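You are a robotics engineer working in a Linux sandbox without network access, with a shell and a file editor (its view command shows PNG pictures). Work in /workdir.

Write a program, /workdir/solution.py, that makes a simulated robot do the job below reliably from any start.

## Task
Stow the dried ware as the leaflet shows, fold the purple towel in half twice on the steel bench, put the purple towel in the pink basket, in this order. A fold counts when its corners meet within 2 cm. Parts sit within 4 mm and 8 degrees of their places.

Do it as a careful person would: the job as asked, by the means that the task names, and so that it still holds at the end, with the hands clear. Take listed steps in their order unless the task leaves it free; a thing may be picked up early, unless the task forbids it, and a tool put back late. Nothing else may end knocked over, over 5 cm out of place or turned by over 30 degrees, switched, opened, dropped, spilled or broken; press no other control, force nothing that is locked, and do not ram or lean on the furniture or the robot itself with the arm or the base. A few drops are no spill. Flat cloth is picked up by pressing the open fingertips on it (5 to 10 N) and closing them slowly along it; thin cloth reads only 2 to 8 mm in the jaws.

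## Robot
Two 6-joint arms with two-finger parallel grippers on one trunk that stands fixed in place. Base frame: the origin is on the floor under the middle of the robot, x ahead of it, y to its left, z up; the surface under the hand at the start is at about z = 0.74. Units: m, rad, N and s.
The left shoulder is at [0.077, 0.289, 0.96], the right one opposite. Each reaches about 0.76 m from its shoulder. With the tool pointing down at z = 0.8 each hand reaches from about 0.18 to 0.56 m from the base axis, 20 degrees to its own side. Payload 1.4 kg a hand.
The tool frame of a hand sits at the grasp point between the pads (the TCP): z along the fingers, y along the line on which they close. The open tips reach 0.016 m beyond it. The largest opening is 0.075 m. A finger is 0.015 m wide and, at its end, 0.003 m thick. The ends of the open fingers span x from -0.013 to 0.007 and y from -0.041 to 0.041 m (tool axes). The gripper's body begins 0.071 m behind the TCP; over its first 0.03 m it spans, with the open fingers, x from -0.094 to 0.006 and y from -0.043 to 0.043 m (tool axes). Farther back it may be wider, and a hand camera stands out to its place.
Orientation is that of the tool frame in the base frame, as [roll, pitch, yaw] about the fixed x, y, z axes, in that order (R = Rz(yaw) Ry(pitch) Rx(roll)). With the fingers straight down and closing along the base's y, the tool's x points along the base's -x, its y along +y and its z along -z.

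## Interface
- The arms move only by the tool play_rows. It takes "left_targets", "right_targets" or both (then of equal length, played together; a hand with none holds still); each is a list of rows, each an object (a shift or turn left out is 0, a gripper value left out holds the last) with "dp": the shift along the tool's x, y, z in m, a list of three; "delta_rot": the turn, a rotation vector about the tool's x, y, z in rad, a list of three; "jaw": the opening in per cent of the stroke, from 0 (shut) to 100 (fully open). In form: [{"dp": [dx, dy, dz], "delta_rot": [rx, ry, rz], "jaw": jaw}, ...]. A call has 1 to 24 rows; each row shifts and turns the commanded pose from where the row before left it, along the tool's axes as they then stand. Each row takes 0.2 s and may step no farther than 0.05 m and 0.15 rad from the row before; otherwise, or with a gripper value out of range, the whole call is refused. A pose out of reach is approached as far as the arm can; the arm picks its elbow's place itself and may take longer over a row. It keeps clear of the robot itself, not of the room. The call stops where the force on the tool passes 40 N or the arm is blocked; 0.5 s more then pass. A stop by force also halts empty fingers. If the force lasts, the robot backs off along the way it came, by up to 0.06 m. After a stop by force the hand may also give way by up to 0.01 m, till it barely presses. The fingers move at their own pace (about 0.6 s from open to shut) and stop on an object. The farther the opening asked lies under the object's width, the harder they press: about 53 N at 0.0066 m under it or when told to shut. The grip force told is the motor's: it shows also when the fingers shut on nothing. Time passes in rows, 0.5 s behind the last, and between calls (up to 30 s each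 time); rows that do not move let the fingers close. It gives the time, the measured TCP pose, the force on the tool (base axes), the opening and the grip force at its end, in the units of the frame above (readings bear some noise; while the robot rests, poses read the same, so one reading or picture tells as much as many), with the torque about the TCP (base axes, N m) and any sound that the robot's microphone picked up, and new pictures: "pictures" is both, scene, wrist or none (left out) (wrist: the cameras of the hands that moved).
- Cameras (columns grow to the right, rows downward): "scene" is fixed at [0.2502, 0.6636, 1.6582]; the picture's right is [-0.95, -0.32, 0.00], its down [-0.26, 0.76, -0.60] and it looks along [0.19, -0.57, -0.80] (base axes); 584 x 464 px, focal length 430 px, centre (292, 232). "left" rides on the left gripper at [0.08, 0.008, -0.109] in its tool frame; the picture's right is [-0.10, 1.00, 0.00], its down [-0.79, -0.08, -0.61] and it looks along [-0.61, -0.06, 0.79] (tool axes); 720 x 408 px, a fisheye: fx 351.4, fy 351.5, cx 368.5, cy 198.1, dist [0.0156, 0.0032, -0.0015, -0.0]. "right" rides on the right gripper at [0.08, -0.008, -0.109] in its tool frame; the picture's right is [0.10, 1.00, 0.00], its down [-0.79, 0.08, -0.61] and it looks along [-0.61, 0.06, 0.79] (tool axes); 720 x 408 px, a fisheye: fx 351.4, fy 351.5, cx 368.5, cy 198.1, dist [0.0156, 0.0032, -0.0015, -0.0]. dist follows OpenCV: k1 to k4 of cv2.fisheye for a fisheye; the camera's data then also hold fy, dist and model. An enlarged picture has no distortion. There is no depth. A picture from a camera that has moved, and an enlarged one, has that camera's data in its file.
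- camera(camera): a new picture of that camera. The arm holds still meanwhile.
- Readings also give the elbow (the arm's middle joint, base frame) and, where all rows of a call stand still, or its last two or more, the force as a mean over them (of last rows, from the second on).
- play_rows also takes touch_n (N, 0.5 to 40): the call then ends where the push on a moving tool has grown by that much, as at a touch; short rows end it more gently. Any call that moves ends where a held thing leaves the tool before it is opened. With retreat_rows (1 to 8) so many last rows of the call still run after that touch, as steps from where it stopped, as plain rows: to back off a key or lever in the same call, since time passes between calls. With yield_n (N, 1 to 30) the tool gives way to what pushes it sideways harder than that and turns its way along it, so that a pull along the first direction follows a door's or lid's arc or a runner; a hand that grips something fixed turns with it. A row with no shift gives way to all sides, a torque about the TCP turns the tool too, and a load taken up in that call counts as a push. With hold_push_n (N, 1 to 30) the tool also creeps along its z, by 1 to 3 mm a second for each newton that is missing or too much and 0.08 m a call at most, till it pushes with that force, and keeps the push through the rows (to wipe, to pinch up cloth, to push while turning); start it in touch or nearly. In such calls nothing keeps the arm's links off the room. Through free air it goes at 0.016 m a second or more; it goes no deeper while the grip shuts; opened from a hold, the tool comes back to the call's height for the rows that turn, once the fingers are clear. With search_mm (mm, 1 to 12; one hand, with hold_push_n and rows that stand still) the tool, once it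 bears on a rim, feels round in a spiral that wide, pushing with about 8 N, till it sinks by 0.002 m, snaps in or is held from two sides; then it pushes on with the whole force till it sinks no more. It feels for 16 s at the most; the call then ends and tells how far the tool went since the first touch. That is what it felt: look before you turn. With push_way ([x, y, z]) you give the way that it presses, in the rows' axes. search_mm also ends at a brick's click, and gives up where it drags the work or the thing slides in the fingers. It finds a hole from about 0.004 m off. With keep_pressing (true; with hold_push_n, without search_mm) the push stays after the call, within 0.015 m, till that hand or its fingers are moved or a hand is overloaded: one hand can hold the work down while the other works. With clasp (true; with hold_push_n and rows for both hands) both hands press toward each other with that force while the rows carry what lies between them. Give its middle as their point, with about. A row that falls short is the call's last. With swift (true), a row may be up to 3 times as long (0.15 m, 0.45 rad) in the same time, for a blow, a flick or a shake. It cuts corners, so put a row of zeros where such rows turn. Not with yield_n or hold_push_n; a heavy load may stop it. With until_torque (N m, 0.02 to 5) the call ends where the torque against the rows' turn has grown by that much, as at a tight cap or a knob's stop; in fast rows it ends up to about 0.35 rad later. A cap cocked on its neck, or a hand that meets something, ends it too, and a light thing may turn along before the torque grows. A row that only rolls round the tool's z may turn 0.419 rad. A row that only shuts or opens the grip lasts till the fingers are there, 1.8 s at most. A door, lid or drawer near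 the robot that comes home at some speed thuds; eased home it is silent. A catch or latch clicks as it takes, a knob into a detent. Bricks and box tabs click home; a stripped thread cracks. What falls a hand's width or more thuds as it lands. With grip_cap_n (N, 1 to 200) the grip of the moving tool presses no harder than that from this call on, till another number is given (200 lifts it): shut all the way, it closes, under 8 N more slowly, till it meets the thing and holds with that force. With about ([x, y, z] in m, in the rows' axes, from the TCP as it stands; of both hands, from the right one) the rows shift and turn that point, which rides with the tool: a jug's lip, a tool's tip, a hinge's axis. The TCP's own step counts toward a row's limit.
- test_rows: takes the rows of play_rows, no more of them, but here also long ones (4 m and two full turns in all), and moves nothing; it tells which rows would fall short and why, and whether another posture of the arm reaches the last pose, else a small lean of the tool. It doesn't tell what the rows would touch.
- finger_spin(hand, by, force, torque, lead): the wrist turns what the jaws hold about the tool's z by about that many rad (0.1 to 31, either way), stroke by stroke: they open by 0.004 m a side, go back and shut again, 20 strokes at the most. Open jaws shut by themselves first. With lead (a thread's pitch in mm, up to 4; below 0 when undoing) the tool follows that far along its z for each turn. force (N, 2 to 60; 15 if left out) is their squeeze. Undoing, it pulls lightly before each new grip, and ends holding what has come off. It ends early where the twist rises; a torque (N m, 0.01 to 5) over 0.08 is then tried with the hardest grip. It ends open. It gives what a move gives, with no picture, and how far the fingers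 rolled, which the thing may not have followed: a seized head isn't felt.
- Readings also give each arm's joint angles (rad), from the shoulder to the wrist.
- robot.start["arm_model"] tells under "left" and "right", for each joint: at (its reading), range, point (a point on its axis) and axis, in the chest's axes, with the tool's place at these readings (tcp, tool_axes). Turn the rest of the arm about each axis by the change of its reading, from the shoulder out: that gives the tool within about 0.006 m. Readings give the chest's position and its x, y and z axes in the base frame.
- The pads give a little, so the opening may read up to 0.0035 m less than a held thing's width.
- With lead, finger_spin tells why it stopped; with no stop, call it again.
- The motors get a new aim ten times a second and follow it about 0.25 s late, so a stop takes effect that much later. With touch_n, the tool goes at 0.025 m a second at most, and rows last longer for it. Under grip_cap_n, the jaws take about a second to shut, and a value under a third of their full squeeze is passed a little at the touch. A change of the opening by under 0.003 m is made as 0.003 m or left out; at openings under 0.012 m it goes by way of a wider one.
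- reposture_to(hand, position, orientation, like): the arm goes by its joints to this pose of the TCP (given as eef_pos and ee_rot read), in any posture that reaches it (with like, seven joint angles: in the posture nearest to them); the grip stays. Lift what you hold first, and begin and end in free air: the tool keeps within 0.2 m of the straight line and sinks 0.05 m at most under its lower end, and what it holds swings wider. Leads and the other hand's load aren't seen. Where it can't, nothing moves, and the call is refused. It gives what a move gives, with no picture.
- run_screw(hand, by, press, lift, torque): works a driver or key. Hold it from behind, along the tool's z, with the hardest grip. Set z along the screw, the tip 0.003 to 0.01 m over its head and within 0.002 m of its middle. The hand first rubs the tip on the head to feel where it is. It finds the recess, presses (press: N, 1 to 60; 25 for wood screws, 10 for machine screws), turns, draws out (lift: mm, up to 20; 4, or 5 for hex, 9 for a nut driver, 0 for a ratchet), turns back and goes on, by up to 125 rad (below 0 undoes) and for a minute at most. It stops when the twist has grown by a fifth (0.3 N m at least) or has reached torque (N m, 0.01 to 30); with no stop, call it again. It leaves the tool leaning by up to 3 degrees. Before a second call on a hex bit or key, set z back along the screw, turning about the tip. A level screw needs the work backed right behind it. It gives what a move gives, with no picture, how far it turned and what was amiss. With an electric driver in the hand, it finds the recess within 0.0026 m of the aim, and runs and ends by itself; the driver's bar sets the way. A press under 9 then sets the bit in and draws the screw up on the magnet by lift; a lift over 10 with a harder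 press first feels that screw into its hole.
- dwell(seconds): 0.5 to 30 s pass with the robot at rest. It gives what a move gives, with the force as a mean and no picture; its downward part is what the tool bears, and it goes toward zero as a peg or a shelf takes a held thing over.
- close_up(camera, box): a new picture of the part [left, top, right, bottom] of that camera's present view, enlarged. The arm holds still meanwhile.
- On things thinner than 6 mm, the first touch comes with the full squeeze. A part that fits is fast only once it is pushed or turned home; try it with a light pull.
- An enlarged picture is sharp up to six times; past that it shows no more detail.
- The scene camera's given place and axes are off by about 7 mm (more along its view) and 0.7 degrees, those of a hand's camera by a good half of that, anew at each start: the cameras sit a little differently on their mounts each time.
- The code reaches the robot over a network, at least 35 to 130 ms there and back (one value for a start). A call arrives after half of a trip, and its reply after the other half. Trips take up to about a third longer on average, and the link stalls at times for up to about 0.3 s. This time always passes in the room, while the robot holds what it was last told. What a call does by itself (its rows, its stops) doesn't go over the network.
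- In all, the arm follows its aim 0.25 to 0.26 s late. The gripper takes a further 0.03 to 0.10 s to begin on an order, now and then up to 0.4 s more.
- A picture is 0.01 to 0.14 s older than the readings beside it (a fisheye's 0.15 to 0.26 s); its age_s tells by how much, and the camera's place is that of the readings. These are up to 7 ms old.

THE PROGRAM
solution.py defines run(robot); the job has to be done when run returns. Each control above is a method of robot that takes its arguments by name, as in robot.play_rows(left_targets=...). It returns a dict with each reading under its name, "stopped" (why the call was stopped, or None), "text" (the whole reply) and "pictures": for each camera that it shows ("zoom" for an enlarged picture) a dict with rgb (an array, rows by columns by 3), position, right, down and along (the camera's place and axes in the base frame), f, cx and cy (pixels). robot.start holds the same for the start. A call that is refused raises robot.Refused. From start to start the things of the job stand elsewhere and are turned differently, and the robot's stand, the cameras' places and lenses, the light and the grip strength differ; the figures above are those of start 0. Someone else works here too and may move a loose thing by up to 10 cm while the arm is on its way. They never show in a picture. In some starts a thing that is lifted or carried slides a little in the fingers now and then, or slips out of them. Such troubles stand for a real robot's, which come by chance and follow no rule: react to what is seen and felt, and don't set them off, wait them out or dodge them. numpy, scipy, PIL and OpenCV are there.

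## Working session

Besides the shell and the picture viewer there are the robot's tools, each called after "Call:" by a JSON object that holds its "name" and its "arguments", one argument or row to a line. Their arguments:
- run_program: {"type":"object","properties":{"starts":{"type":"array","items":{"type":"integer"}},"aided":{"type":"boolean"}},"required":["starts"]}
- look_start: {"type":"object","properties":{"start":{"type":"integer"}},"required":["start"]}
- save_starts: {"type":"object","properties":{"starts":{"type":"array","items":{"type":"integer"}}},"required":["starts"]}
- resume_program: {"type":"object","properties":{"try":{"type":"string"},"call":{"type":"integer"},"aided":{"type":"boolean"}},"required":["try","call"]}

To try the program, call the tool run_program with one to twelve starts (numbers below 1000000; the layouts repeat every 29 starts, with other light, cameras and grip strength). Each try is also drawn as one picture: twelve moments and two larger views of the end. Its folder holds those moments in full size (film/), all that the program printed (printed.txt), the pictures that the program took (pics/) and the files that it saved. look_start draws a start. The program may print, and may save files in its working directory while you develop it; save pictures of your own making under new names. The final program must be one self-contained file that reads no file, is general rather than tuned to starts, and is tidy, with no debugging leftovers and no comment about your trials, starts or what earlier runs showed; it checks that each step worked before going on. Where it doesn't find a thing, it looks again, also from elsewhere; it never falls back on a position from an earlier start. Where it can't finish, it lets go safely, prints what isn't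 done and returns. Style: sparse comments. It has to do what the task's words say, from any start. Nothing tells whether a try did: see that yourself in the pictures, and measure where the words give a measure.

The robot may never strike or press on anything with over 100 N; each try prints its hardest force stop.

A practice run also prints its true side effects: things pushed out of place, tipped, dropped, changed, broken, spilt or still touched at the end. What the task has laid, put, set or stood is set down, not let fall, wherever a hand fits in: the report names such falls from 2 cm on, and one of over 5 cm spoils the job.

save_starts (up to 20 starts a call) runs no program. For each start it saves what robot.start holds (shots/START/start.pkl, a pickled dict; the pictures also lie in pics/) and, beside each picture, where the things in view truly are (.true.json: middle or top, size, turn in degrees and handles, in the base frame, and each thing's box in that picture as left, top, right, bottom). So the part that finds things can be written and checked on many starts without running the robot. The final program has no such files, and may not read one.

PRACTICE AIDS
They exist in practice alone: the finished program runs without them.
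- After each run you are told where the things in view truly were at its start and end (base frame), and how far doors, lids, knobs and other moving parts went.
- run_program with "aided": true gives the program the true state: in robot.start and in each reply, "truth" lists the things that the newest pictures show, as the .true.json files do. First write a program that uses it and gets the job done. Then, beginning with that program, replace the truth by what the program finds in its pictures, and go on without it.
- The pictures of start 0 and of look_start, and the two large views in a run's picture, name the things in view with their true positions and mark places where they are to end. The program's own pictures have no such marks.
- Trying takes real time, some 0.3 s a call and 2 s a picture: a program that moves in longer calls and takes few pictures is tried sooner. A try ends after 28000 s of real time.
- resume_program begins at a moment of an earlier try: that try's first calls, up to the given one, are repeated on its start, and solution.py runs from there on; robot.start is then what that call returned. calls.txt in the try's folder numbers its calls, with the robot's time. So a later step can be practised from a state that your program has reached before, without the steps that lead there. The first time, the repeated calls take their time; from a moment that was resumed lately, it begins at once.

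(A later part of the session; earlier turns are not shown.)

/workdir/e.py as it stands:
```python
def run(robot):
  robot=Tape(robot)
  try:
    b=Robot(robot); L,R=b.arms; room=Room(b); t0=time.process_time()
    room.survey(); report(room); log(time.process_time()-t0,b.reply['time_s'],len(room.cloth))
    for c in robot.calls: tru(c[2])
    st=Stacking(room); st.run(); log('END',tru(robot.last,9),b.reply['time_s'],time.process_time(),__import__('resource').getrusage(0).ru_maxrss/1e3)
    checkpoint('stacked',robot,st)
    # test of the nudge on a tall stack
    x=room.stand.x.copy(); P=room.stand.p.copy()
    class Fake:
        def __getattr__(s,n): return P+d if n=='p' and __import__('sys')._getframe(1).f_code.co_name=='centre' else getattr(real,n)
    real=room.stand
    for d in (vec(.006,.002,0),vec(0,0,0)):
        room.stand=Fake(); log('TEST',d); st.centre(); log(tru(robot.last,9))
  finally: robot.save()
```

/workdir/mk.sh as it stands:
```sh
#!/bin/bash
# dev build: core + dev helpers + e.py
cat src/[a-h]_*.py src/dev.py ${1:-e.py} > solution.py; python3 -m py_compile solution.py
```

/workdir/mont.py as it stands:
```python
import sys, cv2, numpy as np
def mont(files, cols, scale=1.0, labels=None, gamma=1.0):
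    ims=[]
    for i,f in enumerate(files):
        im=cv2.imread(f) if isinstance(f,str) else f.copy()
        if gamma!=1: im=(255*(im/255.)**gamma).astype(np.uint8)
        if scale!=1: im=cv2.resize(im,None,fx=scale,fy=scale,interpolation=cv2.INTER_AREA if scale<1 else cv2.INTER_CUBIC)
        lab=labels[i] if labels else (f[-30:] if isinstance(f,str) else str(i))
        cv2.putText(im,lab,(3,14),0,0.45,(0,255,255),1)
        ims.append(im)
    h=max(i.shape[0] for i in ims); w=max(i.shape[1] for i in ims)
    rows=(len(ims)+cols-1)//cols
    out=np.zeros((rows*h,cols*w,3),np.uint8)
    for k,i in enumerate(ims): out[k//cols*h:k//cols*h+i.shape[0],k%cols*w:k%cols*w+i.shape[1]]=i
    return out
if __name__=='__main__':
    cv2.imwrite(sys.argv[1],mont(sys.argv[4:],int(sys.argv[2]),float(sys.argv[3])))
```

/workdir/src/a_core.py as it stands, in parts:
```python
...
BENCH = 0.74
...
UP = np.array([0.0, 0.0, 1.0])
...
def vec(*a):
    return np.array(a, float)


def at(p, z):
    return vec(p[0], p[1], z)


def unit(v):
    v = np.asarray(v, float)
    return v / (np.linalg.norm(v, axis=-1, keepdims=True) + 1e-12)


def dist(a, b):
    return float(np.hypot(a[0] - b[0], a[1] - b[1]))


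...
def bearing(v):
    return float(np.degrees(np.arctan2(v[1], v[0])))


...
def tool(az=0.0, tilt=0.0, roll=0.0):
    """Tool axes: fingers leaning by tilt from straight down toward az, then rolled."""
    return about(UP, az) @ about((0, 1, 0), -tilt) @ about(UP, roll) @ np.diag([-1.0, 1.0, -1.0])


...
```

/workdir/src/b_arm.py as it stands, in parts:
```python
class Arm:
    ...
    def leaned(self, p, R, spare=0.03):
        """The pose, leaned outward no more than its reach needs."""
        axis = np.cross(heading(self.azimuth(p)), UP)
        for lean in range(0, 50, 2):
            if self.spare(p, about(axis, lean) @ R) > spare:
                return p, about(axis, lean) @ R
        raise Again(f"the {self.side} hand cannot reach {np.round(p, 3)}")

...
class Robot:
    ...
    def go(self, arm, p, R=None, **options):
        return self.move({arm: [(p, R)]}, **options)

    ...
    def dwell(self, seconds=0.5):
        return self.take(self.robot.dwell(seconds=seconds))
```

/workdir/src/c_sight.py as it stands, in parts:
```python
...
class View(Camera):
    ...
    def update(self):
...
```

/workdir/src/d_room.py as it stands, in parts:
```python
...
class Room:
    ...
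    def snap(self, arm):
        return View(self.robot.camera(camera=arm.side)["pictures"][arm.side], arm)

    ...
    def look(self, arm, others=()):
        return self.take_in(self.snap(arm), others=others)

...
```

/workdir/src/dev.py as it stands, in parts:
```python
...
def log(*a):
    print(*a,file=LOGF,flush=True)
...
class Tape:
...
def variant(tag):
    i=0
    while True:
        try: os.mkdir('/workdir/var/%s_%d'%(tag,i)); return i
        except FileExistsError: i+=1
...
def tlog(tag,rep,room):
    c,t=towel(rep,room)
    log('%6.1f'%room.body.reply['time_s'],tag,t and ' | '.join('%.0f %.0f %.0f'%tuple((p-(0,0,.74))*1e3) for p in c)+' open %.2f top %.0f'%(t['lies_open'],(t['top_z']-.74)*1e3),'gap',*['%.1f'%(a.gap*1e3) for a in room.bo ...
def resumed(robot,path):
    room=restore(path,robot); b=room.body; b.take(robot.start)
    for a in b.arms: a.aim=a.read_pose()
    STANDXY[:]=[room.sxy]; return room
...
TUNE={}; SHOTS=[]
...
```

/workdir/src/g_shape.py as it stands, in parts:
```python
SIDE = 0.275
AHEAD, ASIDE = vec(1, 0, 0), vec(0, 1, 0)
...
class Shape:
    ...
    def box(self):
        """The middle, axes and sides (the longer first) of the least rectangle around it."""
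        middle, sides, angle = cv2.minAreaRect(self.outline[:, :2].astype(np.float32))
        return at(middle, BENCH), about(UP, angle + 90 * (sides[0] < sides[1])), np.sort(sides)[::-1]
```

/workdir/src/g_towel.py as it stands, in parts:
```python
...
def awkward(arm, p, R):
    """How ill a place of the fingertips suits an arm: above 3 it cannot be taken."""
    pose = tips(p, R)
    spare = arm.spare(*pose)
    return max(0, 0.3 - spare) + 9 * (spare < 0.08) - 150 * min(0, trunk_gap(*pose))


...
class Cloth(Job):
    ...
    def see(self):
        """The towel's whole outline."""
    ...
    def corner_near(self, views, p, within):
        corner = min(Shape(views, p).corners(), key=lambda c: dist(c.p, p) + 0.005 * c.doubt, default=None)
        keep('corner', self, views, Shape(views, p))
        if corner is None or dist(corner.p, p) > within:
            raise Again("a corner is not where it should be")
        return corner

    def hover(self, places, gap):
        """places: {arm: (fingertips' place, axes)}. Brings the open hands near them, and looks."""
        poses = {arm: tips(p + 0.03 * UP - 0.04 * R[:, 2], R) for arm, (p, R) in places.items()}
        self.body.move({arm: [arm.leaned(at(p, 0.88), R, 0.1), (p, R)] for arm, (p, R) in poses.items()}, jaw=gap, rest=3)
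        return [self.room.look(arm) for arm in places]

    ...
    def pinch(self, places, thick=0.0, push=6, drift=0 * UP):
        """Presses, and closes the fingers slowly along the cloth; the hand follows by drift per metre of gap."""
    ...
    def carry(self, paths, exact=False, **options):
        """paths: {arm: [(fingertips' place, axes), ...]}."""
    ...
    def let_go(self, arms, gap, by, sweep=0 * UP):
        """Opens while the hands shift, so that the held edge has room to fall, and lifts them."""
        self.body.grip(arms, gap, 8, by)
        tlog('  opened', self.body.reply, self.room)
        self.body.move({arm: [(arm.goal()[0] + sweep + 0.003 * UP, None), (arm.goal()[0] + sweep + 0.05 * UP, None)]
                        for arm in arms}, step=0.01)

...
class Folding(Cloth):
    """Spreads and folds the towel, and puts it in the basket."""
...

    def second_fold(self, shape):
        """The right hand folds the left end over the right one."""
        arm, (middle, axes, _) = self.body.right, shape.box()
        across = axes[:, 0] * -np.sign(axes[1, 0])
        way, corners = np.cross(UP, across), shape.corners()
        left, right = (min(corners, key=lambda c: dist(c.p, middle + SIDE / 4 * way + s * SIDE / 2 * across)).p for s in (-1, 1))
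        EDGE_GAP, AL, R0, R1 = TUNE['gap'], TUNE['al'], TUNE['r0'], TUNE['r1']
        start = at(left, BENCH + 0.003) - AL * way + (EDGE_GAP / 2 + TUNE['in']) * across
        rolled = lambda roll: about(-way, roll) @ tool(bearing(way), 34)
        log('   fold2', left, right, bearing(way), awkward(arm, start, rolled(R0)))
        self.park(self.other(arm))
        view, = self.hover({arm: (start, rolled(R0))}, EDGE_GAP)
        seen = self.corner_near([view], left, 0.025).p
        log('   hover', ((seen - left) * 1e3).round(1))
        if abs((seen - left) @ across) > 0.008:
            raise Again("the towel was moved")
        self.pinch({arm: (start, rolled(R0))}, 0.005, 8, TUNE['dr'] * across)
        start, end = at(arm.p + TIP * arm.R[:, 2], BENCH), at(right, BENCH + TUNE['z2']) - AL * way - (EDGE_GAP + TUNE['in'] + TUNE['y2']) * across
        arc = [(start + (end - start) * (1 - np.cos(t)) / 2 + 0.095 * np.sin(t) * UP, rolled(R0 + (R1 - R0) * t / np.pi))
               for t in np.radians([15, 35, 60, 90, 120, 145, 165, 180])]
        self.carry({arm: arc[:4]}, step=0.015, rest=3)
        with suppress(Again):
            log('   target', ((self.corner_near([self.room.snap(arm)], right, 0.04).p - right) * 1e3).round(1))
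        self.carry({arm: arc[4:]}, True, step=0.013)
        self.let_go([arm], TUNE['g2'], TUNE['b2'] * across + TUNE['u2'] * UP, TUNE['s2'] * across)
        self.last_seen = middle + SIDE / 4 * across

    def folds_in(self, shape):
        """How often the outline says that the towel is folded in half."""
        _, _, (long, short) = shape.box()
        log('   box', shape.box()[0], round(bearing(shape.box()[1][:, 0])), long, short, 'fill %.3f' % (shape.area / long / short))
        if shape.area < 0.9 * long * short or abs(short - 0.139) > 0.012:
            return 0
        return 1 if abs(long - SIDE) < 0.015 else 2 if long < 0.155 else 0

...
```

View /workdir/v/a.png

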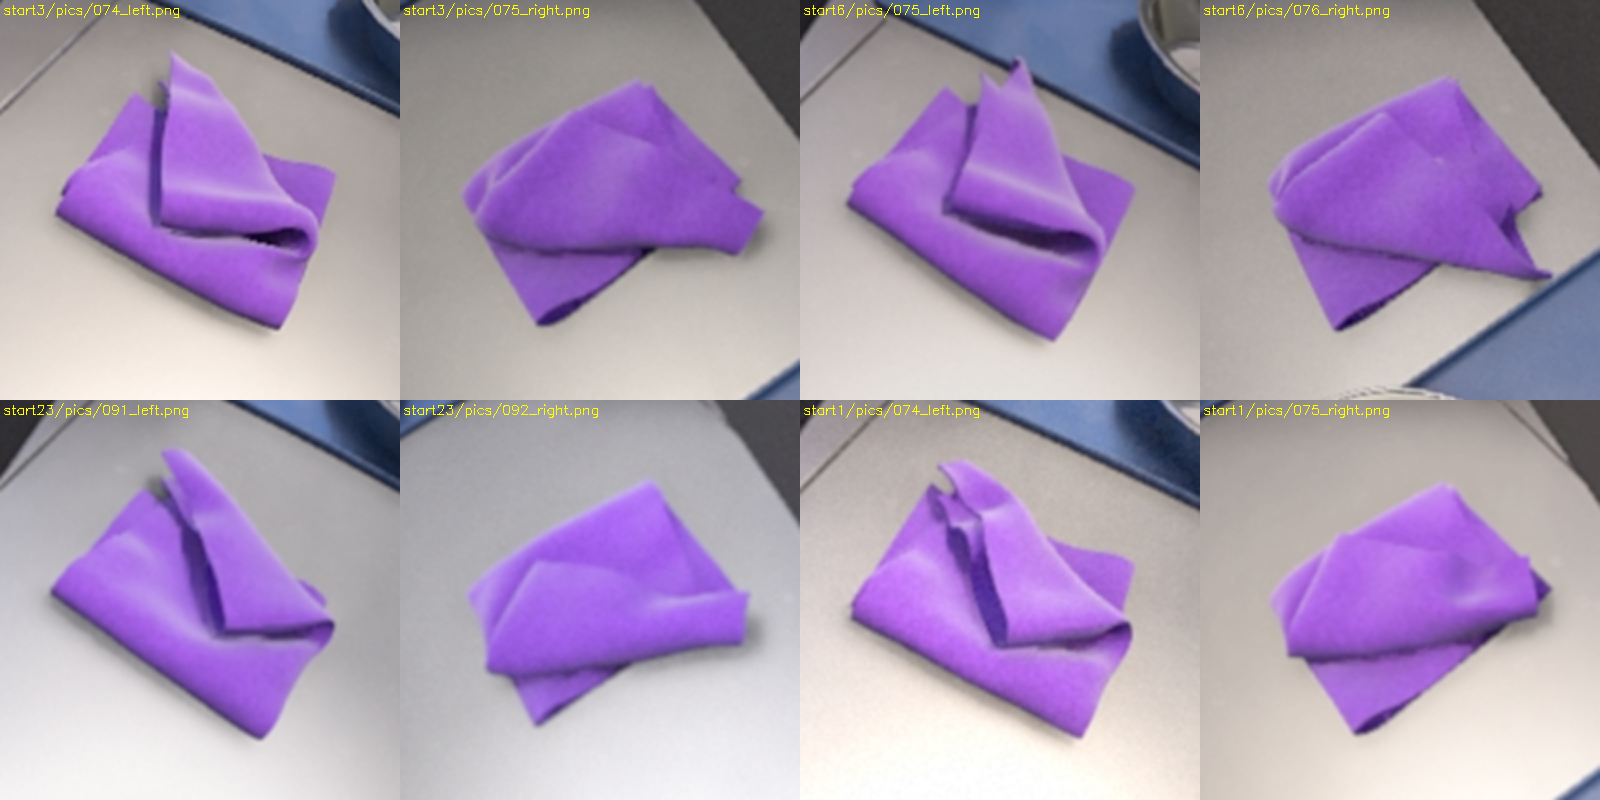

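```bash
cd /workdir
python3 - <<'E'
import re
s=open('src/g_towel.py').read()
a=s.index('    def second_fold'); b=s.index('    def folds_in')
s=s[:a]+'''    def second_fold(self, shape):
        """Hangs the strip by its left end, lays the other half down, and brings the held end back over it."""
        (watcher, arm), (middle, axes, (long, _)) = self.body.arms, shape.box()
        out = axes[:, 0] * np.sign(axes[1, 0])
        gap, inset, lean = TUNE['gap'], TUNE['in'], TUNE['lean']
        start, R = at(middle, BENCH + 0.003) + (long / 2 - inset - gap / 2) * out + TUNE['off'] * AHEAD, tool(bearing(out) - 90, lean)
        log('   fold2', start, bearing(out), awkward(arm, start, R))
        self.body.go(watcher, *watcher.leaned(vec(0.4, self.lane + 0.33, 0.95), tool(-60), 0.1))
        self.hover({arm: (start, R)}, gap)
        self.pinch({arm: (start, R)}, 0.005, 8)
        length, level = SIDE - inset - gap, tool(0, lean)
        foot = vec(min(start[0], self.far - 0.085), self.lane + TUNE['hy'], BENCH + 0.006)
        self.carry({arm: [(start + 0.02 * UP, R), (start + 0.07 * UP - 0.02 * out, R), (foot + (length + 0.03) * UP, level)]}, rest=5)
        tlog('hung', self.room.robot.camera(camera='left'), self.room)
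        self.carry({arm: [(foot + length * (np.cos(t) * UP - np.sin(t) * ASIDE) * TUNE['taut'], level) for t in np.radians([8, 22, 36, 50, TUNE['t1']])]}, rest=3)
        view = self.room.snap(watcher)
        c = tlog('draped', self.body.reply, self.room)
        a, b = (self.corner_near([view], foot + vec(0.069 * s, -0.04, 0), 0.07) for s in (1, -1))
        log('   ends', a.p, b.p, round(a.doubt, 2), round(b.doubt, 2), dist(a.p, b.p))
        out = unit(np.cross(UP, a.p - b.p))
        end, R = at((a.p + b.p) / 2, BENCH + TUNE['z2']) - (inset + gap + TUNE['y2']) * out + TUNE['off'] * AHEAD, tool(bearing(out) - 90, lean)
        radius = length - SIDE / 2 - 0.008
        self.carry({arm: [(end - radius * (1 - np.sin(t)) * out + TUNE['h2'] * radius * np.cos(t) * UP, R) for t in np.radians([-25, 0, 25, 50, 70, 90])]}, True, step=0.015)
        self.room.robot.camera(camera='left')
        self.let_go([arm], gap + 0.005, TUNE['b2'] * out, TUNE['s2'] * out)
        self.last_seen = end - 0.02 * out

'''+s[b:]
open('src/g_towel.py','w').write(s)
E
cat > e6.py <<'E'
def run(robot):
  robot=Tape(robot); V=variant('e6a')
  TUNE.update({'gap':.045,'in':.007,'lean':25,'off':0,'hy':.12,'taut':1.0,'t1':60,'z2':.02,'y2':0,'h2':.9,'b2':.02,'s2':0})
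  try:
    room=resumed(robot,'/workdir/runs/034_start1/room.ck'); b=room.body; job=Folding(room); job.last_seen=vec(.39,-.09,BENCH); b.dwell()
    job.second_fold(job.see()); job.folds_in(job.see())
  except (Again,GiveUp) as e: log('END',e,b.reply['text'][b.reply['text'].find('hand out')-6:][:200])
E
./mk.sh e6.py; sed -n 45,58p runs/034_start1/calls.txt | cut -c1-100; cat runs/034_start1/log.txt | cut -c1-150; grep -n "def snap" -A14 src/d_room.py;  grep -n "def look" -A22 src/d_room.py
```

```text
45 77.4 s camera
46 79.4 s play_rows
47 80.4 s play_rows
48 81.9 s play_rows
49 83.3 s play_rows
50 86.3 s play_rows
51 90.1 s play_rows
52 90.2 s camera
53 94.0 s play_rows
54 95.0 s play_rows
55 97.2 s play_rows
56 99.1 s play_rows
57 100.3 s play_rows
58 103.5 s play_rows
1 {'dry': 1, 'tries': 5, 'nostow': 1, 'g1': 0.045, 'b1': 0.021, 's1': 0, 'z1': 0.017, 'al': 0.03, 'y2': -0.005, 's2': 0, 'gap': 0.035, 'in': 0.009, 'r
checkpoint room 15
  29.1 see 402 -125 1 | 374 -29 1 | 265 7 2 | 307 -241 5 open 0.45 top 54 gap 0.0 0.0
   GAPS 
   box [ 0.3309 -0.1171  0.74  ] 93 0.2435513138771057 0.1972711682319641 fill 0.653
   hems [1.32, 4.99, 12.02]
   pinches [(0, 12, 0.0), (-10, 12, 0.11)]
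   hover [-1.4  0.7  0. ]
   hover [0.6 0.2 0. ]
  43.3 pinched 401 -126 1 | 374 -29 1 | 279 -4 2 | 315 -236 2 open 0.41 top 54 gap 2.6 2.6
   far [0.4531 0.0426 0.743 ] [ 0.4563 -0.2285  0.743 ] 0.58 0.51 0.27112485600136316
  60.0   carried 450 -231 2 | 448 47 1 | 426 43 12 | 417 -230 10 open 0.48 top 25 gap 2.6 2.6
  64.3   opened 453 -230 2 | 451 46 1 | 461 43 12 | 458 -234 12 open 0.50 top 15 gap 45.2 44.6
  70.0 see 453 -230 2 | 451 46 1 | 461 43 12 | 458 -234 12 open 0.50 top 15 gap 0.0 0.0
   GAPS AD(5 -4 10) BC(10 -3 11)
   box [ 0.3936 -0.0944  0.74  ] 90 0.27727001905441284 0.13925215601921082 fill 0.982
   fold2 [0.4627 0.0384 0.743 ] [ 0.4616 -0.2333  0.743 ] -9.001320584006678e-11 0
   hover [13.4  4.   0. ]
  86.3 pinched 461 -213 2 | 465 38 1 | 471 39 1 | 466 -216 11 open 0.48 top 21 gap 0.0 3.3
   target [18.4  2.6  0. ]
  94.0   carried 460 -209 1 | 442 -181 14 | 448 -182 13 | 465 -213 8 open 0.23 top 41 gap 0.0 3.3
  97.2   opened 464 -203 1 | 444 -174 15 | 455 -177 21 | 470 -206 10 open 0.23 top 40 gap 0.0 54.5
 103.5 see 465 -204 1 | 459 -184 22 | 466 -196 34 | 471 -206 9 open 0.23 top 39 gap 0.0 0.0
   GAPS AB(-6 20 21) AC(1 8 33) AD(6 -2 8) BC(7 -12 12) BD(12 -22 -13) CD(5 -10 -25)
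   box [ 0.3985 -0.1555  0.74  ] 2 0.14429207146167755 0.11620410531759262 fill 0.931
wall 214.55797600746155 cpu 15.260348281
31:    def snap(self, arm):
32-        return View(self.robot.camera(camera=arm.side)["pictures"][arm.side], arm)
33-
34-    def mark(self, view, reach, others=()):
35-        others = [*self.things, *others]
36-        for thing in self.things:
37-            view.marks.pop(thing, None)
38-            if thing.landmark and np.linalg.norm(thing.p - view.p) < 0.8:
39-                marks, count = view.trace(thing, reach, others)
40-                close = (np.abs(view.misfit(thing, marks)[0]) < 0.5 * reach).sum()
41-                if close >= max(8, 0.45 * count):
42-                    view.marks[thing] = marks
43-
44-    def take_in(self, view, doubt=0.02, others=()):
45-        """Adds a picture: finds where it was taken from, and improves the calibration by it."""
57:    def look(self, arm, others=()):
58-        return self.take_in(self.snap(arm), others=others)
59-
60-    def locate(self, view, kind, around, span=0.14):
61-        """A vessel that is not on the list, at or near a place, as this picture shows it; or None."""
62-        seen = Thing(kind, around, spread=STANDING)
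63-        if view.polish(seen, self.things) > CLEAR[kind] and seen.tilt < 3.5 and self.free(seen.p, 0.09):
64-            return seen
65-        for _, guess in view.spot(kind, at(around, BENCH + 0.01), span, LOOSE, self.things, heights=(0.01, 0.01), most=5):
66-            seen = Thing(kind, guess.p, guess.R, ASKEW)
67-            if self.free(seen.p, 0.09) and view.polish(seen, self.things) > CLEAR[kind]:
68-                return seen
69-        return None
70-
71-    def ground(self, p, radius):
72-        """The height of the flat support under a disc; None if the disc lies over an edge or the towel."""
73-        if len(self.cloth) and np.linalg.norm(self.cloth - p[:2], axis=1).min() < radius + 0.015:
74-            return None
75-        plates = [(t, vec(0, 0, 0), vec(0.17, 0.16), TRAY_FLOOR) for t in self.all_of(TRAY)]
76-        for thing, middle, half, z in [*plates, (self.stand, vec(0, -0.1245, 0), vec(0.098, 0.2225), BENCH + 0.005)]:
77-            beyond = (np.abs((p - thing.p) @ thing.R - middle)[:2] - half).max()
78-            if beyond < radius + 0.004:
79-                return z if beyond < -radius - 0.012 else None
```

Call:
{"name": "resume_program", "arguments": {
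  "try": "034_start1",
  "call": 36,
  "aided": true
}}

```text
start 1: the program ran to its end; ended at 77 s after 12 calls; force stops 1, the hardest at 42 N; side effects: ware towel is still touched; picture: runs/035_start1/film.png
truly, at the start (base frame, m): ware stand middle [0.645, -0.081, 0.881], turned -90.0 degrees; large nesting basin middle [0.472, -0.532, 0.773], turned -90.0 degrees; small nesting basin middle [0.315, -0.395, 0.77], turned -90.0 degrees; blue-rimmed rice bowl middle [0.4, 0.31, 0.771], turned -90.0 degrees; blue-rimmed rice bowl middle [0.289, 0.411, 0.771], turned -90.0 degrees; blue-rimmed rice bowl middle [0.289, 0.209, 0.771], turned -90.0 degrees; blue-rimmed rice bowl middle [0.511, 0.411, 0.771], turned -90.0 degrees; blue-rimmed rice bowl middle [0.511, 0.209, 0.771], turned -90.0 degrees; blue-rimmed rice bowl middle [0.29, -0.568, 0.771], turned -90.0 degrees; short ladle middle [0.629, -0.47, 0.753], turned -90.0 degrees; short ladle middle [0.685, -0.51, 0.753], turned 90.0 degrees; short ladle middle [0.741, -0.47, 0.753], turned -90.0 degrees; purple towel middle [0.362, -0.088, 0.755], its own corners [[0.415, -0.128, 0.741], [0.387, -0.032, 0.741], [0.278, 0.004, 0.742], [0.32, -0.244, 0.745]], 45% lying open; steel bench top [0.62, -0.28, 0.74], turned -90.0 degrees; ware basket top [0.685, 0.272, 0.744], turned -93.0 degrees; blue draining tray middle [0.4, -0.47, 0.745], turned -90.0 degrees
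truly, at the end (base frame, m): ware stand middle [0.645, -0.081, 0.881], turned -90.0 degrees; large nesting basin middle [0.472, -0.532, 0.773], turned -90.0 degrees; small nesting basin middle [0.315, -0.395, 0.77], turned -90.0 degrees; blue-rimmed rice bowl middle [0.4, 0.31, 0.771], turned -90.0 degrees; blue-rimmed rice bowl middle [0.289, 0.411, 0.771], turned -90.0 degrees; blue-rimmed rice bowl middle [0.289, 0.209, 0.771], turned -90.0 degrees; blue-rimmed rice bowl middle [0.511, 0.411, 0.771], turned -90.0 degrees; blue-rimmed rice bowl middle [0.511, 0.209, 0.771], turned -90.0 degrees; blue-rimmed rice bowl middle [0.29, -0.568, 0.771], turned -90.0 degrees; short ladle middle [0.629, -0.47, 0.753], turned -90.0 degrees; short ladle middle [0.685, -0.51, 0.753], turned 90.0 degrees; short ladle middle [0.741, -0.47, 0.753], turned -90.0 degrees; purple towel middle [0.4, -0.074, 0.843], its own corners [[0.418, -0.216, 0.742], [0.459, 0.057, 0.741], [0.388, 0.056, 0.952], [0.36, -0.202, 0.946]], 22% lying open; steel bench top [0.62, -0.28, 0.74], turned -90.0 degrees; ware basket top [0.685, 0.272, 0.744], turned -93.0 degrees; blue draining tray middle [0.4, 0.31, 0.745], turned -90.0 degrees
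```

```bash
cd /workdir; d=$(ls -d runs/* | tail -1); echo $d; cat $d/log.txt | cut -c1-160; python3 mont.py v/a.png 3 .7 $(ls $d/pics/*left.png | tail -5) $(ls $d/pics/*right.png | tail -1)
```

```text
runs/035_start1
   STOP play_rows stopped in row 4 (right hand): the arm was blocked; the commanded pose is now the measured one
  74.0 see 420 -240 2 | 426 35 1 | 342 39 199 | 328 -230 202 open 0.28 top 214 gap 2.6 3.0
   GAPS 
   fold2 [0.3974 0.0184 0.743 ] 91.29577708235193 0
   STOP play_rows stopped in row 4 (left hand): the force on the tool passed its limit at 42 N (the readings are from after the stop); the commanded pose is now
END stopped in row 4 (left hand): the force on the tool passed its limit at 42 N (the readings are from after the stop); the commanded pose is now the measured 
```

```bash
cd /workdir; sed -n 30,43p runs/034_start1/calls.txt | cut -c1-100 | tr '\n' ';'; head -3 runs/034_start1/calls.txt
```

```text
30 50.8 s play_rows;31 55.8 s play_rows;32 55.9 s camera;33 56.0 s camera;34 60.0 s play_rows;35 61.0 s play_rows;36 62.0 s play_rows;37 64.3 s play_rows;38 66.1 s play_rows;39 67.3 s play_rows;40 70.0 s play_rows;41 70.1 s camera;42 70.7 s camera;43 73.7 s play_rows;1 2.2 s play_rows
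2 2.3 s camera
3 3.0 s camera
```

Call:
{"name": "resume_program", "arguments": {
  "try": "034_start1",
  "call": 39,
  "aided": true
}}

```text
start 1: the program ran to its end; ended at 97 s after 17 calls; force stops 0; side effects: ware towel is still touched; picture: runs/036_start1/film.png
truly, at the start (base frame, m): ware stand middle [0.645, -0.081, 0.881], turned -90.0 degrees; large nesting basin middle [0.472, -0.532, 0.773], turned -90.0 degrees; small nesting basin middle [0.315, -0.395, 0.77], turned -90.0 degrees; blue-rimmed rice bowl middle [0.4, 0.31, 0.771], turned -90.0 degrees; blue-rimmed rice bowl middle [0.289, 0.411, 0.771], turned -90.0 degrees; blue-rimmed rice bowl middle [0.289, 0.209, 0.771], turned -90.0 degrees; blue-rimmed rice bowl middle [0.511, 0.411, 0.771], turned -90.0 degrees; blue-rimmed rice bowl middle [0.511, 0.209, 0.771], turned -90.0 degrees; blue-rimmed rice bowl middle [0.29, -0.568, 0.771], turned -90.0 degrees; short ladle middle [0.629, -0.47, 0.753], turned -90.0 degrees; short ladle middle [0.685, -0.51, 0.753], turned 90.0 degrees; short ladle middle [0.741, -0.47, 0.753], turned -90.0 degrees; purple towel middle [0.362, -0.088, 0.755], its own corners [[0.415, -0.128, 0.741], [0.387, -0.032, 0.741], [0.278, 0.004, 0.742], [0.32, -0.244, 0.745]], 45% lying open; steel bench top [0.62, -0.28, 0.74], turned -90.0 degrees; ware basket top [0.685, 0.272, 0.744], turned -93.0 degrees; blue draining tray middle [0.4, -0.47, 0.745], turned -90.0 degrees
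truly, at the end (base frame, m): ware stand middle [0.645, -0.081, 0.881], turned -90.0 degrees; large nesting basin middle [0.472, -0.532, 0.773], turned -90.0 degrees; small nesting basin middle [0.315, -0.395, 0.77], turned -90.0 degrees; blue-rimmed rice bowl middle [0.4, 0.31, 0.771], turned -90.0 degrees; blue-rimmed rice bowl middle [0.289, 0.411, 0.771], turned -90.0 degrees; blue-rimmed rice bowl middle [0.289, 0.209, 0.771], turned -90.0 degrees; blue-rimmed rice bowl middle [0.511, 0.411, 0.771], turned -90.0 degrees; blue-rimmed rice bowl middle [0.511, 0.209, 0.771], turned -90.0 degrees; blue-rimmed rice bowl middle [0.29, -0.568, 0.771], turned -90.0 degrees; short ladle middle [0.629, -0.47, 0.753], turned -90.0 degrees; short ladle middle [0.685, -0.51, 0.753], turned 90.0 degrees; short ladle middle [0.741, -0.47, 0.753], turned -90.0 degrees; purple towel middle [0.397, -0.095, 0.77], its own corners [[0.428, -0.035, 0.741], [0.306, -0.08, 0.741], [0.455, -0.129, 0.848], [0.464, -0.02, 0.742]], 32% lying open; steel bench top [0.62, -0.28, 0.74], turned -90.0 degrees; ware basket top [0.685, 0.272, 0.744], turned -93.0 degrees; blue draining tray middle [0.4, 0.31, 0.745], turned -90.0 degrees
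```

```bash
cd /workdir; d=$(ls -d runs/* | tail -1); echo $d; cat $d/log.txt | cut -c1-160; python3 mont.py v/a.png 3 .7 $(ls $d/pics/*left.png | tail -5) $(ls $d/pics/*right.png | tail -1)
```

```text
runs/036_start1
  72.1 see 453 -230 2 | 451 46 1 | 461 43 12 | 458 -234 12 open 0.50 top 15 gap 0.0 0.0
   GAPS AD(5 -4 10) BC(10 -3 11)
   fold2 [0.394  0.0148 0.743 ] 89.67256927481267 0
  88.2 pinched 453 -215 2 | 443 56 1 | 452 57 18 | 458 -219 11 open 0.48 top 22 gap 0.0 2.6
  92.6 hung 415 -28 2 | 299 32 96 | 447 72 246 | 441 26 8 open 0.16 top 263 gap 0.0 2.6
  96.7 draped 415 -32 1 | 293 -77 1 | 442 -126 108 | 451 -17 2 open 0.32 top 126 gap 0.0 2.6
END a corner is not where it should be , 1.0]]
```

View /workdir/v/a.png

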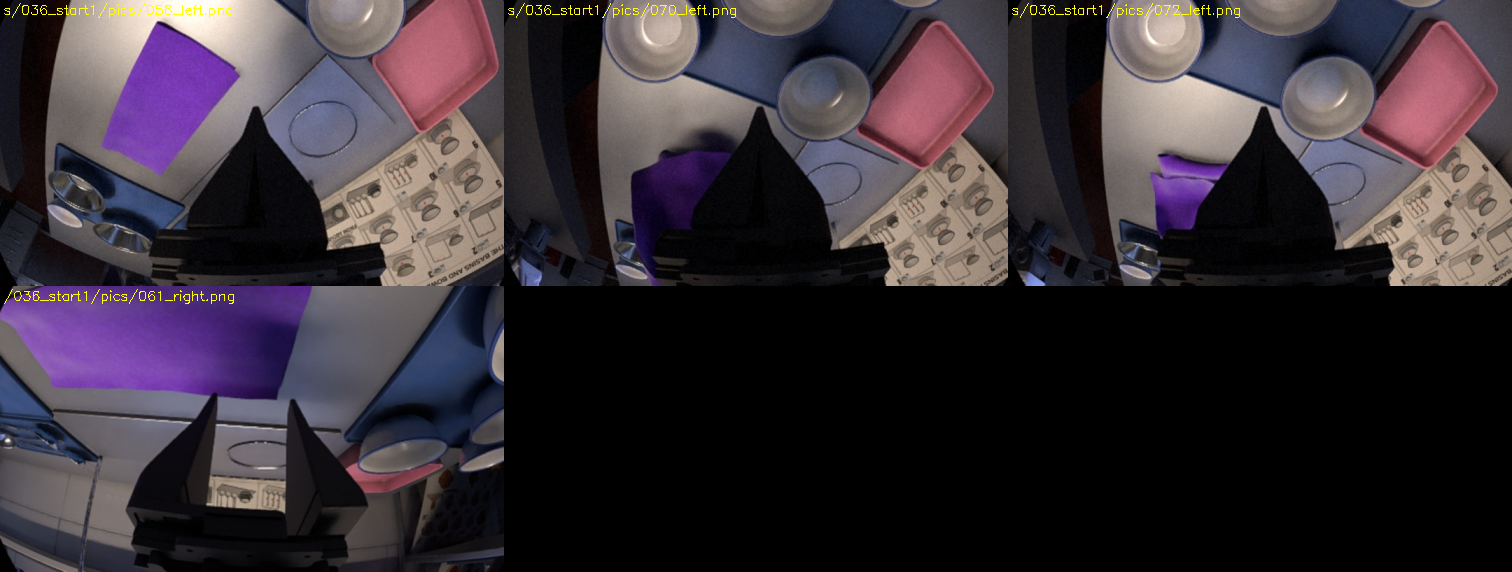

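```bash
cd /workdir; sed -i 's/watcher.leaned(vec(0.4, self.lane + 0.33, 0.95), tool(-60), 0.1)/watcher.leaned(vec(0.37, self.lane + 0.31, 0.93), tool(-75, 15), 0.1)/' src/g_towel.py
sed -i "s/'gap':.045,'in':.007/'gap':.065,'in':.014/; s/'b2':.02/'b2':.03/" e6.py; ./mk.sh e6.py
cat > l2.sh <<'E'
#!/bin/bash
d=$(ls -d runs/* | tail -1); echo $d; cat $d/log.txt | cut -c1-160; python3 mont.py v/a.png 3 .7 $(ls $d/pics/*left.png | tail -${1:-5}) $(ls $d/pics/*right.png | tail -1); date
E
chmod +x l2.sh
```

```text
(no output)
```

Call:
{"name": "resume_program", "arguments": {
  "try": "034_start1",
  "call": 39,
  "aided": true
}}

```text
start 1: the program ran to its end; ended at 98 s after 17 calls; force stops 0; side effects: ware towel is still touched; picture: runs/037_start1/film.png
truly, at the start (base frame, m): ware stand middle [0.645, -0.081, 0.881], turned -90.0 degrees; large nesting basin middle [0.472, -0.532, 0.773], turned -90.0 degrees; small nesting basin middle [0.315, -0.395, 0.77], turned -90.0 degrees; blue-rimmed rice bowl middle [0.4, 0.31, 0.771], turned -90.0 degrees; blue-rimmed rice bowl middle [0.289, 0.411, 0.771], turned -90.0 degrees; blue-rimmed rice bowl middle [0.289, 0.209, 0.771], turned -90.0 degrees; blue-rimmed rice bowl middle [0.511, 0.411, 0.771], turned -90.0 degrees; blue-rimmed rice bowl middle [0.511, 0.209, 0.771], turned -90.0 degrees; blue-rimmed rice bowl middle [0.29, -0.568, 0.771], turned -90.0 degrees; short ladle middle [0.629, -0.47, 0.753], turned -90.0 degrees; short ladle middle [0.685, -0.51, 0.753], turned 90.0 degrees; short ladle middle [0.741, -0.47, 0.753], turned -90.0 degrees; purple towel middle [0.362, -0.088, 0.755], its own corners [[0.415, -0.128, 0.741], [0.387, -0.032, 0.741], [0.278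, 0.004, 0.742], [0.32, -0.244, 0.745]], 45% lying open; steel bench top [0.62, -0.28, 0.74], turned -90.0 degrees; ware basket top [0.685, 0.272, 0.744], turned -93.0 degrees; blue draining tray middle [0.4, -0.47, 0.745], turned -90.0 degrees
truly, at the end (base frame, m): ware stand middle [0.645, -0.081, 0.881], turned -90.0 degrees; large nesting basin middle [0.472, -0.532, 0.773], turned -90.0 degrees; small nesting basin middle [0.315, -0.395, 0.77], turned -90.0 degrees; blue-rimmed rice bowl middle [0.4, 0.31, 0.771], turned -90.0 degrees; blue-rimmed rice bowl middle [0.289, 0.411, 0.771], turned -90.0 degrees; blue-rimmed rice bowl middle [0.289, 0.209, 0.771], turned -90.0 degrees; blue-rimmed rice bowl middle [0.511, 0.411, 0.771], turned -90.0 degrees; blue-rimmed rice bowl middle [0.511, 0.209, 0.771], turned -90.0 degrees; blue-rimmed rice bowl middle [0.29, -0.568, 0.771], turned -90.0 degrees; short ladle middle [0.629, -0.47, 0.753], turned -90.0 degrees; short ladle middle [0.685, -0.51, 0.753], turned 90.0 degrees; short ladle middle [0.741, -0.47, 0.753], turned -90.0 degrees; purple towel middle [0.412, -0.11, 0.787], its own corners [[0.49, -0.012, 0.744], [0.457, -0.136, 0.83], [0.465, -0.121, 0.839], [0.499, -0.029, 0.741]], 27% lying open; steel bench top [0.62, -0.28, 0.74], turned -90.0 degrees; ware basket top [0.685, 0.272, 0.744], turned -93.0 degrees; blue draining tray middle [0.4, 0.31, 0.745], turned -90.0 degrees
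```

```bash
cd /workdir; ./l2.sh
```

```text
runs/037_start1
  71.9 see 453 -231 2 | 451 45 1 | 461 42 12 | 458 -235 12 open 0.50 top 15 gap 0.0 0.0
   GAPS AD(5 -4 10) BC(10 -3 11)
   fold2 [ 0.394  -0.0024  0.743 ] 89.85128021231249 0
  89.8 pinched 456 -204 2 | 460 16 3 | 470 25 11 | 461 -208 11 open 0.43 top 44 gap 0.0 5.6
  94.2 hung 473 34 14 | 452 39 213 | 460 54 223 | 470 5 20 open 0.11 top 252 gap 0.0 5.3
  98.3 draped 478 -10 4 | 445 -134 90 | 453 -119 99 | 487 -27 1 open 0.27 top 129 gap 0.0 5.3
END it is not in view , 1.0]]
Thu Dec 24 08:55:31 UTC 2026
```

View /workdir/v/a.png

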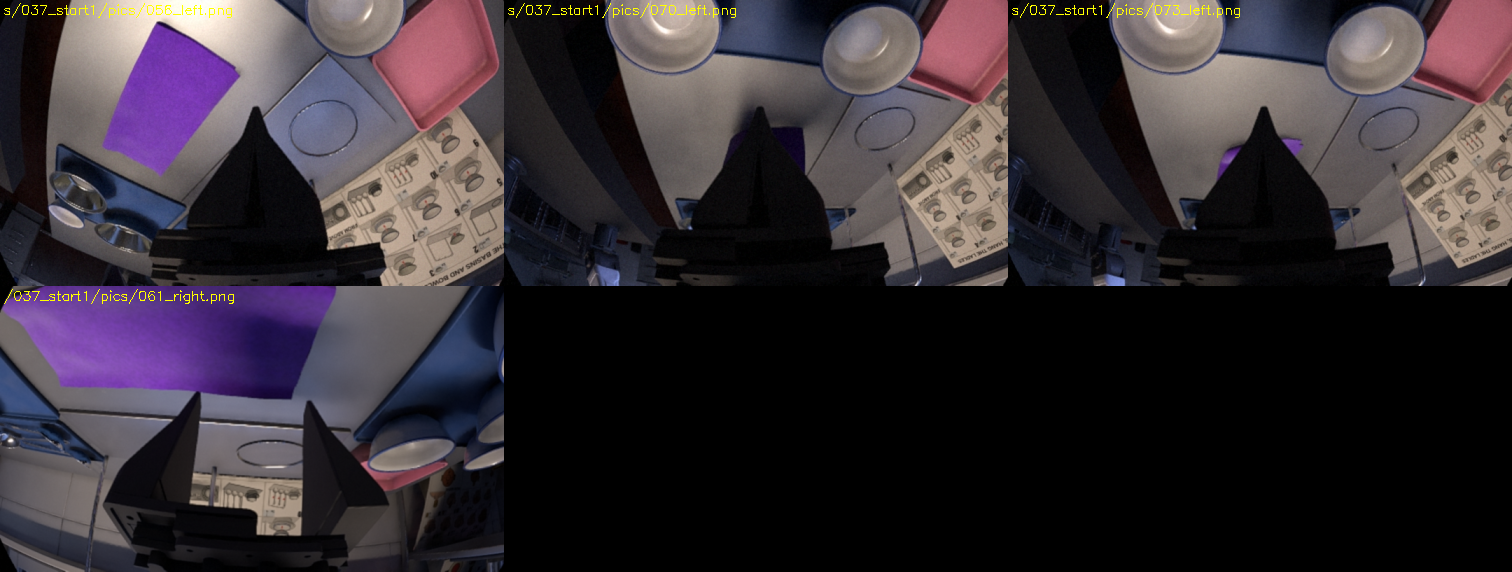

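```bash
cd /workdir; python3 - <<'E'
s=open('src/g_towel.py').read()
s=s.replace("self.body.go(watcher, *watcher.leaned(vec(0.37, self.lane + 0.31, 0.93), tool(-75, 15), 0.1))","self.body.go(watcher, *watcher.leaned(vec(0.36, self.lane + 0.33, 0.96), tool(-45), 0.1))")
s=s.replace("""        tlog('hung', self.room.robot.camera(camera='left'), self.room)
""","""        tlog('hung', self.body.reply, self.room)
""")
s=s.replace("""TUNE['t1']])]}, rest=3)
        view = self.room.snap(watcher)
""","""TUNE['t1']])]}, rest=0)
        self.body.go(watcher, *watcher.leaned(at(foot + vec(0.04, 0.12, 0), 0.96), tool(-45), 0.1), rest=3)
        view = self.room.look(watcher)
""")
open('src/g_towel.py','w').write(s)
E
./mk.sh e6.py
```

```text
(no output)
```

Call:
{"name": "resume_program", "arguments": {
  "try": "034_start1",
  "call": 39,
  "aided": true
}}

```text
start 1: the program ran to its end; ended at 115 s after 27 calls; force stops 0; side effects: none; picture: runs/038_start1/film.png
truly, at the start (base frame, m): ware stand middle [0.645, -0.081, 0.881], turned -90.0 degrees; large nesting basin middle [0.472, -0.532, 0.773], turned -90.0 degrees; small nesting basin middle [0.315, -0.395, 0.77], turned -90.0 degrees; blue-rimmed rice bowl middle [0.4, 0.31, 0.771], turned -90.0 degrees; blue-rimmed rice bowl middle [0.289, 0.411, 0.771], turned -90.0 degrees; blue-rimmed rice bowl middle [0.289, 0.209, 0.771], turned -90.0 degrees; blue-rimmed rice bowl middle [0.511, 0.411, 0.771], turned -90.0 degrees; blue-rimmed rice bowl middle [0.511, 0.209, 0.771], turned -90.0 degrees; blue-rimmed rice bowl middle [0.29, -0.568, 0.771], turned -90.0 degrees; short ladle middle [0.629, -0.47, 0.753], turned -90.0 degrees; short ladle middle [0.685, -0.51, 0.753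], turned 90.0 degrees; short ladle middle [0.741, -0.47, 0.753], turned -90.0 degrees; purple towel middle [0.362, -0.088, 0.755], its own corners [[0.415, -0.128, 0.741], [0.387, -0.032, 0.741], [0.278, 0.004, 0.742], [0.32, -0.244, 0.745]], 45% lying open; steel bench top [0.62, -0.28, 0.74], turned -90.0 degrees; ware basket top [0.685, 0.272, 0.744], turned -93.0 degrees; blue draining tray middle [0.4, -0.47, 0.745], turned -90.0 degrees
truly, at the end (base frame, m): ware stand middle [0.645, -0.081, 0.881], turned -90.0 degrees; large nesting basin middle [0.472, -0.532, 0.773], turned -90.0 degrees; small nesting basin middle [0.315, -0.395, 0.77], turned -90.0 degrees; blue-rimmed rice bowl middle [0.4, 0.31, 0.771], turned -90.0 degrees; blue-rimmed rice bowl middle [0.289, 0.411, 0.771], turned -90.0 degrees; blue-rimmed rice bowl middle [0.289, 0.209, 0.771], turned -90.0 degrees; blue-rimmed rice bowl middle [0.511, 0.411, 0.771], turned -90.0 degrees; blue-rimmed rice bowl middle [0.511, 0.209, 0.771], turned -90.0 degrees; blue-rimmed rice bowl middle [0.29, -0.568, 0.771], turned -90.0 degrees; short ladle middle [0.629, -0.47, 0.753], turned -90.0 degrees; short ladle middle [0.685, -0.51, 0.753], turned 90.0 degrees; short ladle middle [0.741, -0.47, 0.753], turned -90.0 degrees; purple towel middle [0.394, -0.093, 0.751], its own corners [[0.446, 0.004, 0.741], [0.442, -0.109, 0.751], [0.445, -0.043, 0.748], [0.451, -0.011, 0.741]], 29% lying open; steel bench top [0.62, -0.28, 0.74], turned -90.0 degrees; ware basket top [0.685, 0.272, 0.744], turned -93.0 degrees; blue draining tray middle [0.4, -0.47, 0.745], turned -90.0 degrees
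```

```bash
cd /workdir; ./l2.sh
```

```text
runs/038_start1
  71.9 see 453 -231 2 | 451 45 1 | 461 42 12 | 458 -235 12 open 0.50 top 15 gap 0.0 0.0
   GAPS AD(5 -4 10) BC(10 -3 11)
   fold2 [ 0.3943 -0.0023  0.743 ] 89.51065826407064 0
   STOP play_rows stopped in row 14 (right hand): the held thing left the tool; the commanded pose is now the measured one
  90.3 pinched 451 -203 2 | 462 27 1 | 459 48 10 | 455 -206 11 open 0.43 top 33 gap 0.0 5.6
  94.8 hung 451 23 13 | 445 23 186 | 455 66 211 | 440 -3 18 open 0.11 top 244 gap 0.0 5.6
 100.3 draped 441 3 1 | 442 -138 62 | 450 -105 85 | 445 -13 1 open 0.27 top 120 gap 0.0 5.6
   ends [0.4399 0.001  0.743 ] [ 0.3087 -0.025   0.743 ] 0.25 0.31 0.13376639912633273
 104.8   carried 440 4 1 | 433 -109 8 | 435 -46 7 | 444 -12 1 open 0.27 top 47 gap 0.0 5.3
 108.1   opened 434 7 1 | 430 -107 11 | 432 -41 7 | 439 -9 1 open 0.28 top 44 gap 0.0 70.0
 114.0 see 434 6 1 | 430 -107 11 | 433 -41 8 | 439 -9 1 open 0.29 top 43 gap 0.0 0.0
   GAPS AC(-1 -47 7) AD(5 -15 0) BC(3 66 -3) CD(6 32 -7)
   box [ 0.3822 -0.0821  0.74  ] 98 0.15548017621040344 0.14463065564632416 fill 0.890
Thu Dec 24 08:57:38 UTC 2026
```

View /workdir/v/a.png

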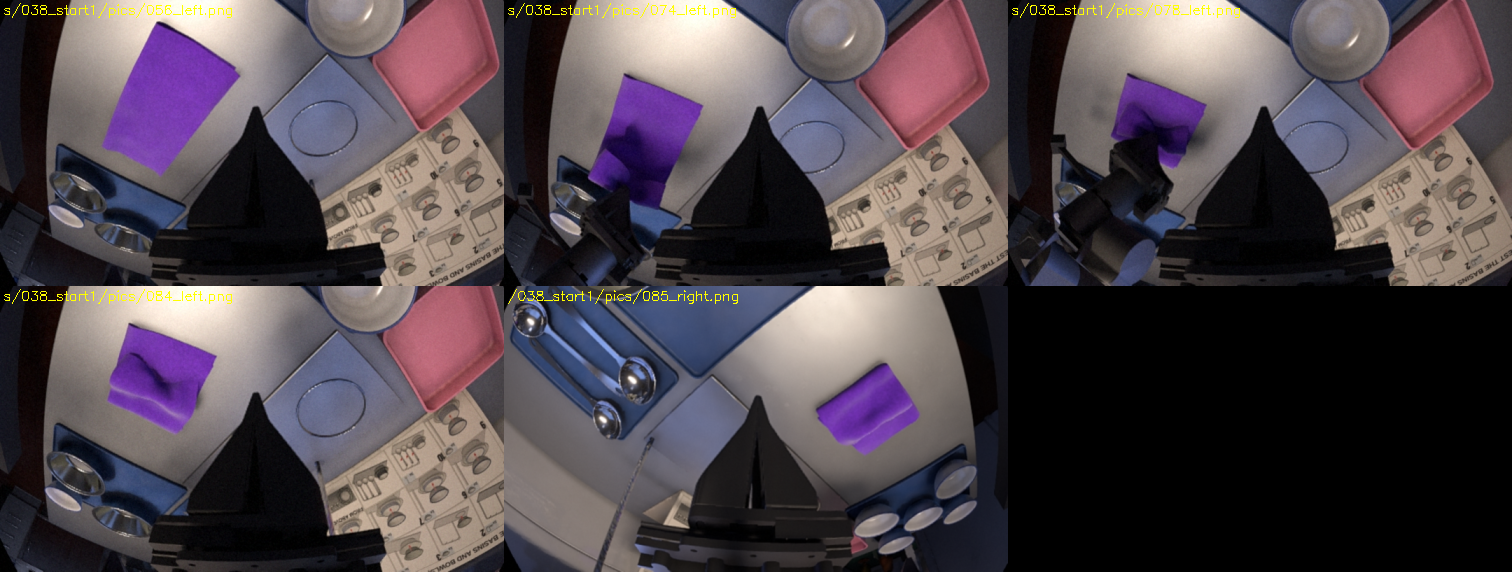

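```bash
cd /workdir; cat runs/030_start6/log.txt | cut -c1-160; sed -n '/^def run/,$p' runs/030_start6/solution.py | head -22; python3 mont.py v/a.png 4 .5 $(ls runs/030_start6/pics/*zoom.png | tail -6) $(ls runs/030_start6/pics/*{left,right}.png | sort | tail -1) $(ls runs/032_start6/pics/*right.png | tail -1)
```

```text
  69.9 start 455 -187 2 | 438 87 3 | 435 78 15 | 448 -188 10 open 0.51 top 20 gap 74.9 74.6
  88.8 shut 458 -158 2 | 431 70 3 | 432 60 15 | 453 -159 10 open 0.42 top 39 gap 74.9 6.2
  91.9 up 459 -59 40 | 427 -56 15 | 436 -20 38 | 437 -81 34 open 0.11 top 168 gap 74.9 6.2
  94.9 half 461 -93 2 | 430 -82 1 | 446 -50 21 | 446 -94 1 open 0.19 top 109 gap 74.9 6.2
  97.8 laid 457 -86 1 | 421 -48 1 | 441 -66 18 | 443 -87 1 open 0.27 top 34 gap 74.9 6.0
[[36, -38, 0], [20, -18, 17], [22, -39, 0]]
 112.9 free 457 -84 1 | 420 -48 1 | 440 -65 17 | 443 -86 1 open 0.29 top 26 gap 74.9 29.6
[[37, -36, 0], [20, -17, 16], [23, -38, 0]]
def run(robot):
  robot=Tape(robot)
  try:
    room=resumed(robot,'/workdir/runs/022_start6/room.ck'); b=room.body; L,R=b.arms; job=Cloth(room)
    c=tlog('start',b.dwell(),room); n=unit(at(c[1]+c[2]-c[0]-c[3],0)); way=np.cross(n,UP); m=at(c.mean(0)-.066*way,BENCH)
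    b.go(L,vec(.33,.24,.9),tool(-75,45),jaw=OPEN)
    Rt=tool(bearing(way),10); taco(b,R,m,Rt,.06,z=.025); tlog('shut',tipzoom(room,R,380),room)
    b.go(R,*tips(m+.15*UP,Rt),step=.015,jaw=0,rest=2); tlog('up',tipzoom(room,R,400),room); robot.camera(camera='left')
    arc=[tips(m+(.012+.105*np.cos(t))*UP-(.125*np.sin(t))*n,about(way,50*t/1.571)@Rt) for t in np.radians([10,25,40,55,70,90])]
    b.move({R:arc[:3]},step=.012,rest=1); tlog('half',tipzoom(room,R,400),room)
    b.move({R:arc[3:]},step=.012,rest=1); log(rel(tlog('laid',tipzoom(room,R,400),room)))
    b.grip([R],.03,5); p=R.p; b.move({R:[(p+.003*UP-.045*n,None),(p+.08*UP-.06*n,None)]},step=.012,rest=2); log(rel(tlog('free',tipzoom(room,R,400),room)))
    robot.close_up(camera='left',box=[200,0,520,320])
  except (Again,GiveUp) as e: log('END',e,b.reply['text'][b.reply['text'].find('hand out')-6:][:200])ls: cannot access 'runs/030_start6/pics/*right.png': No such file or directory
```

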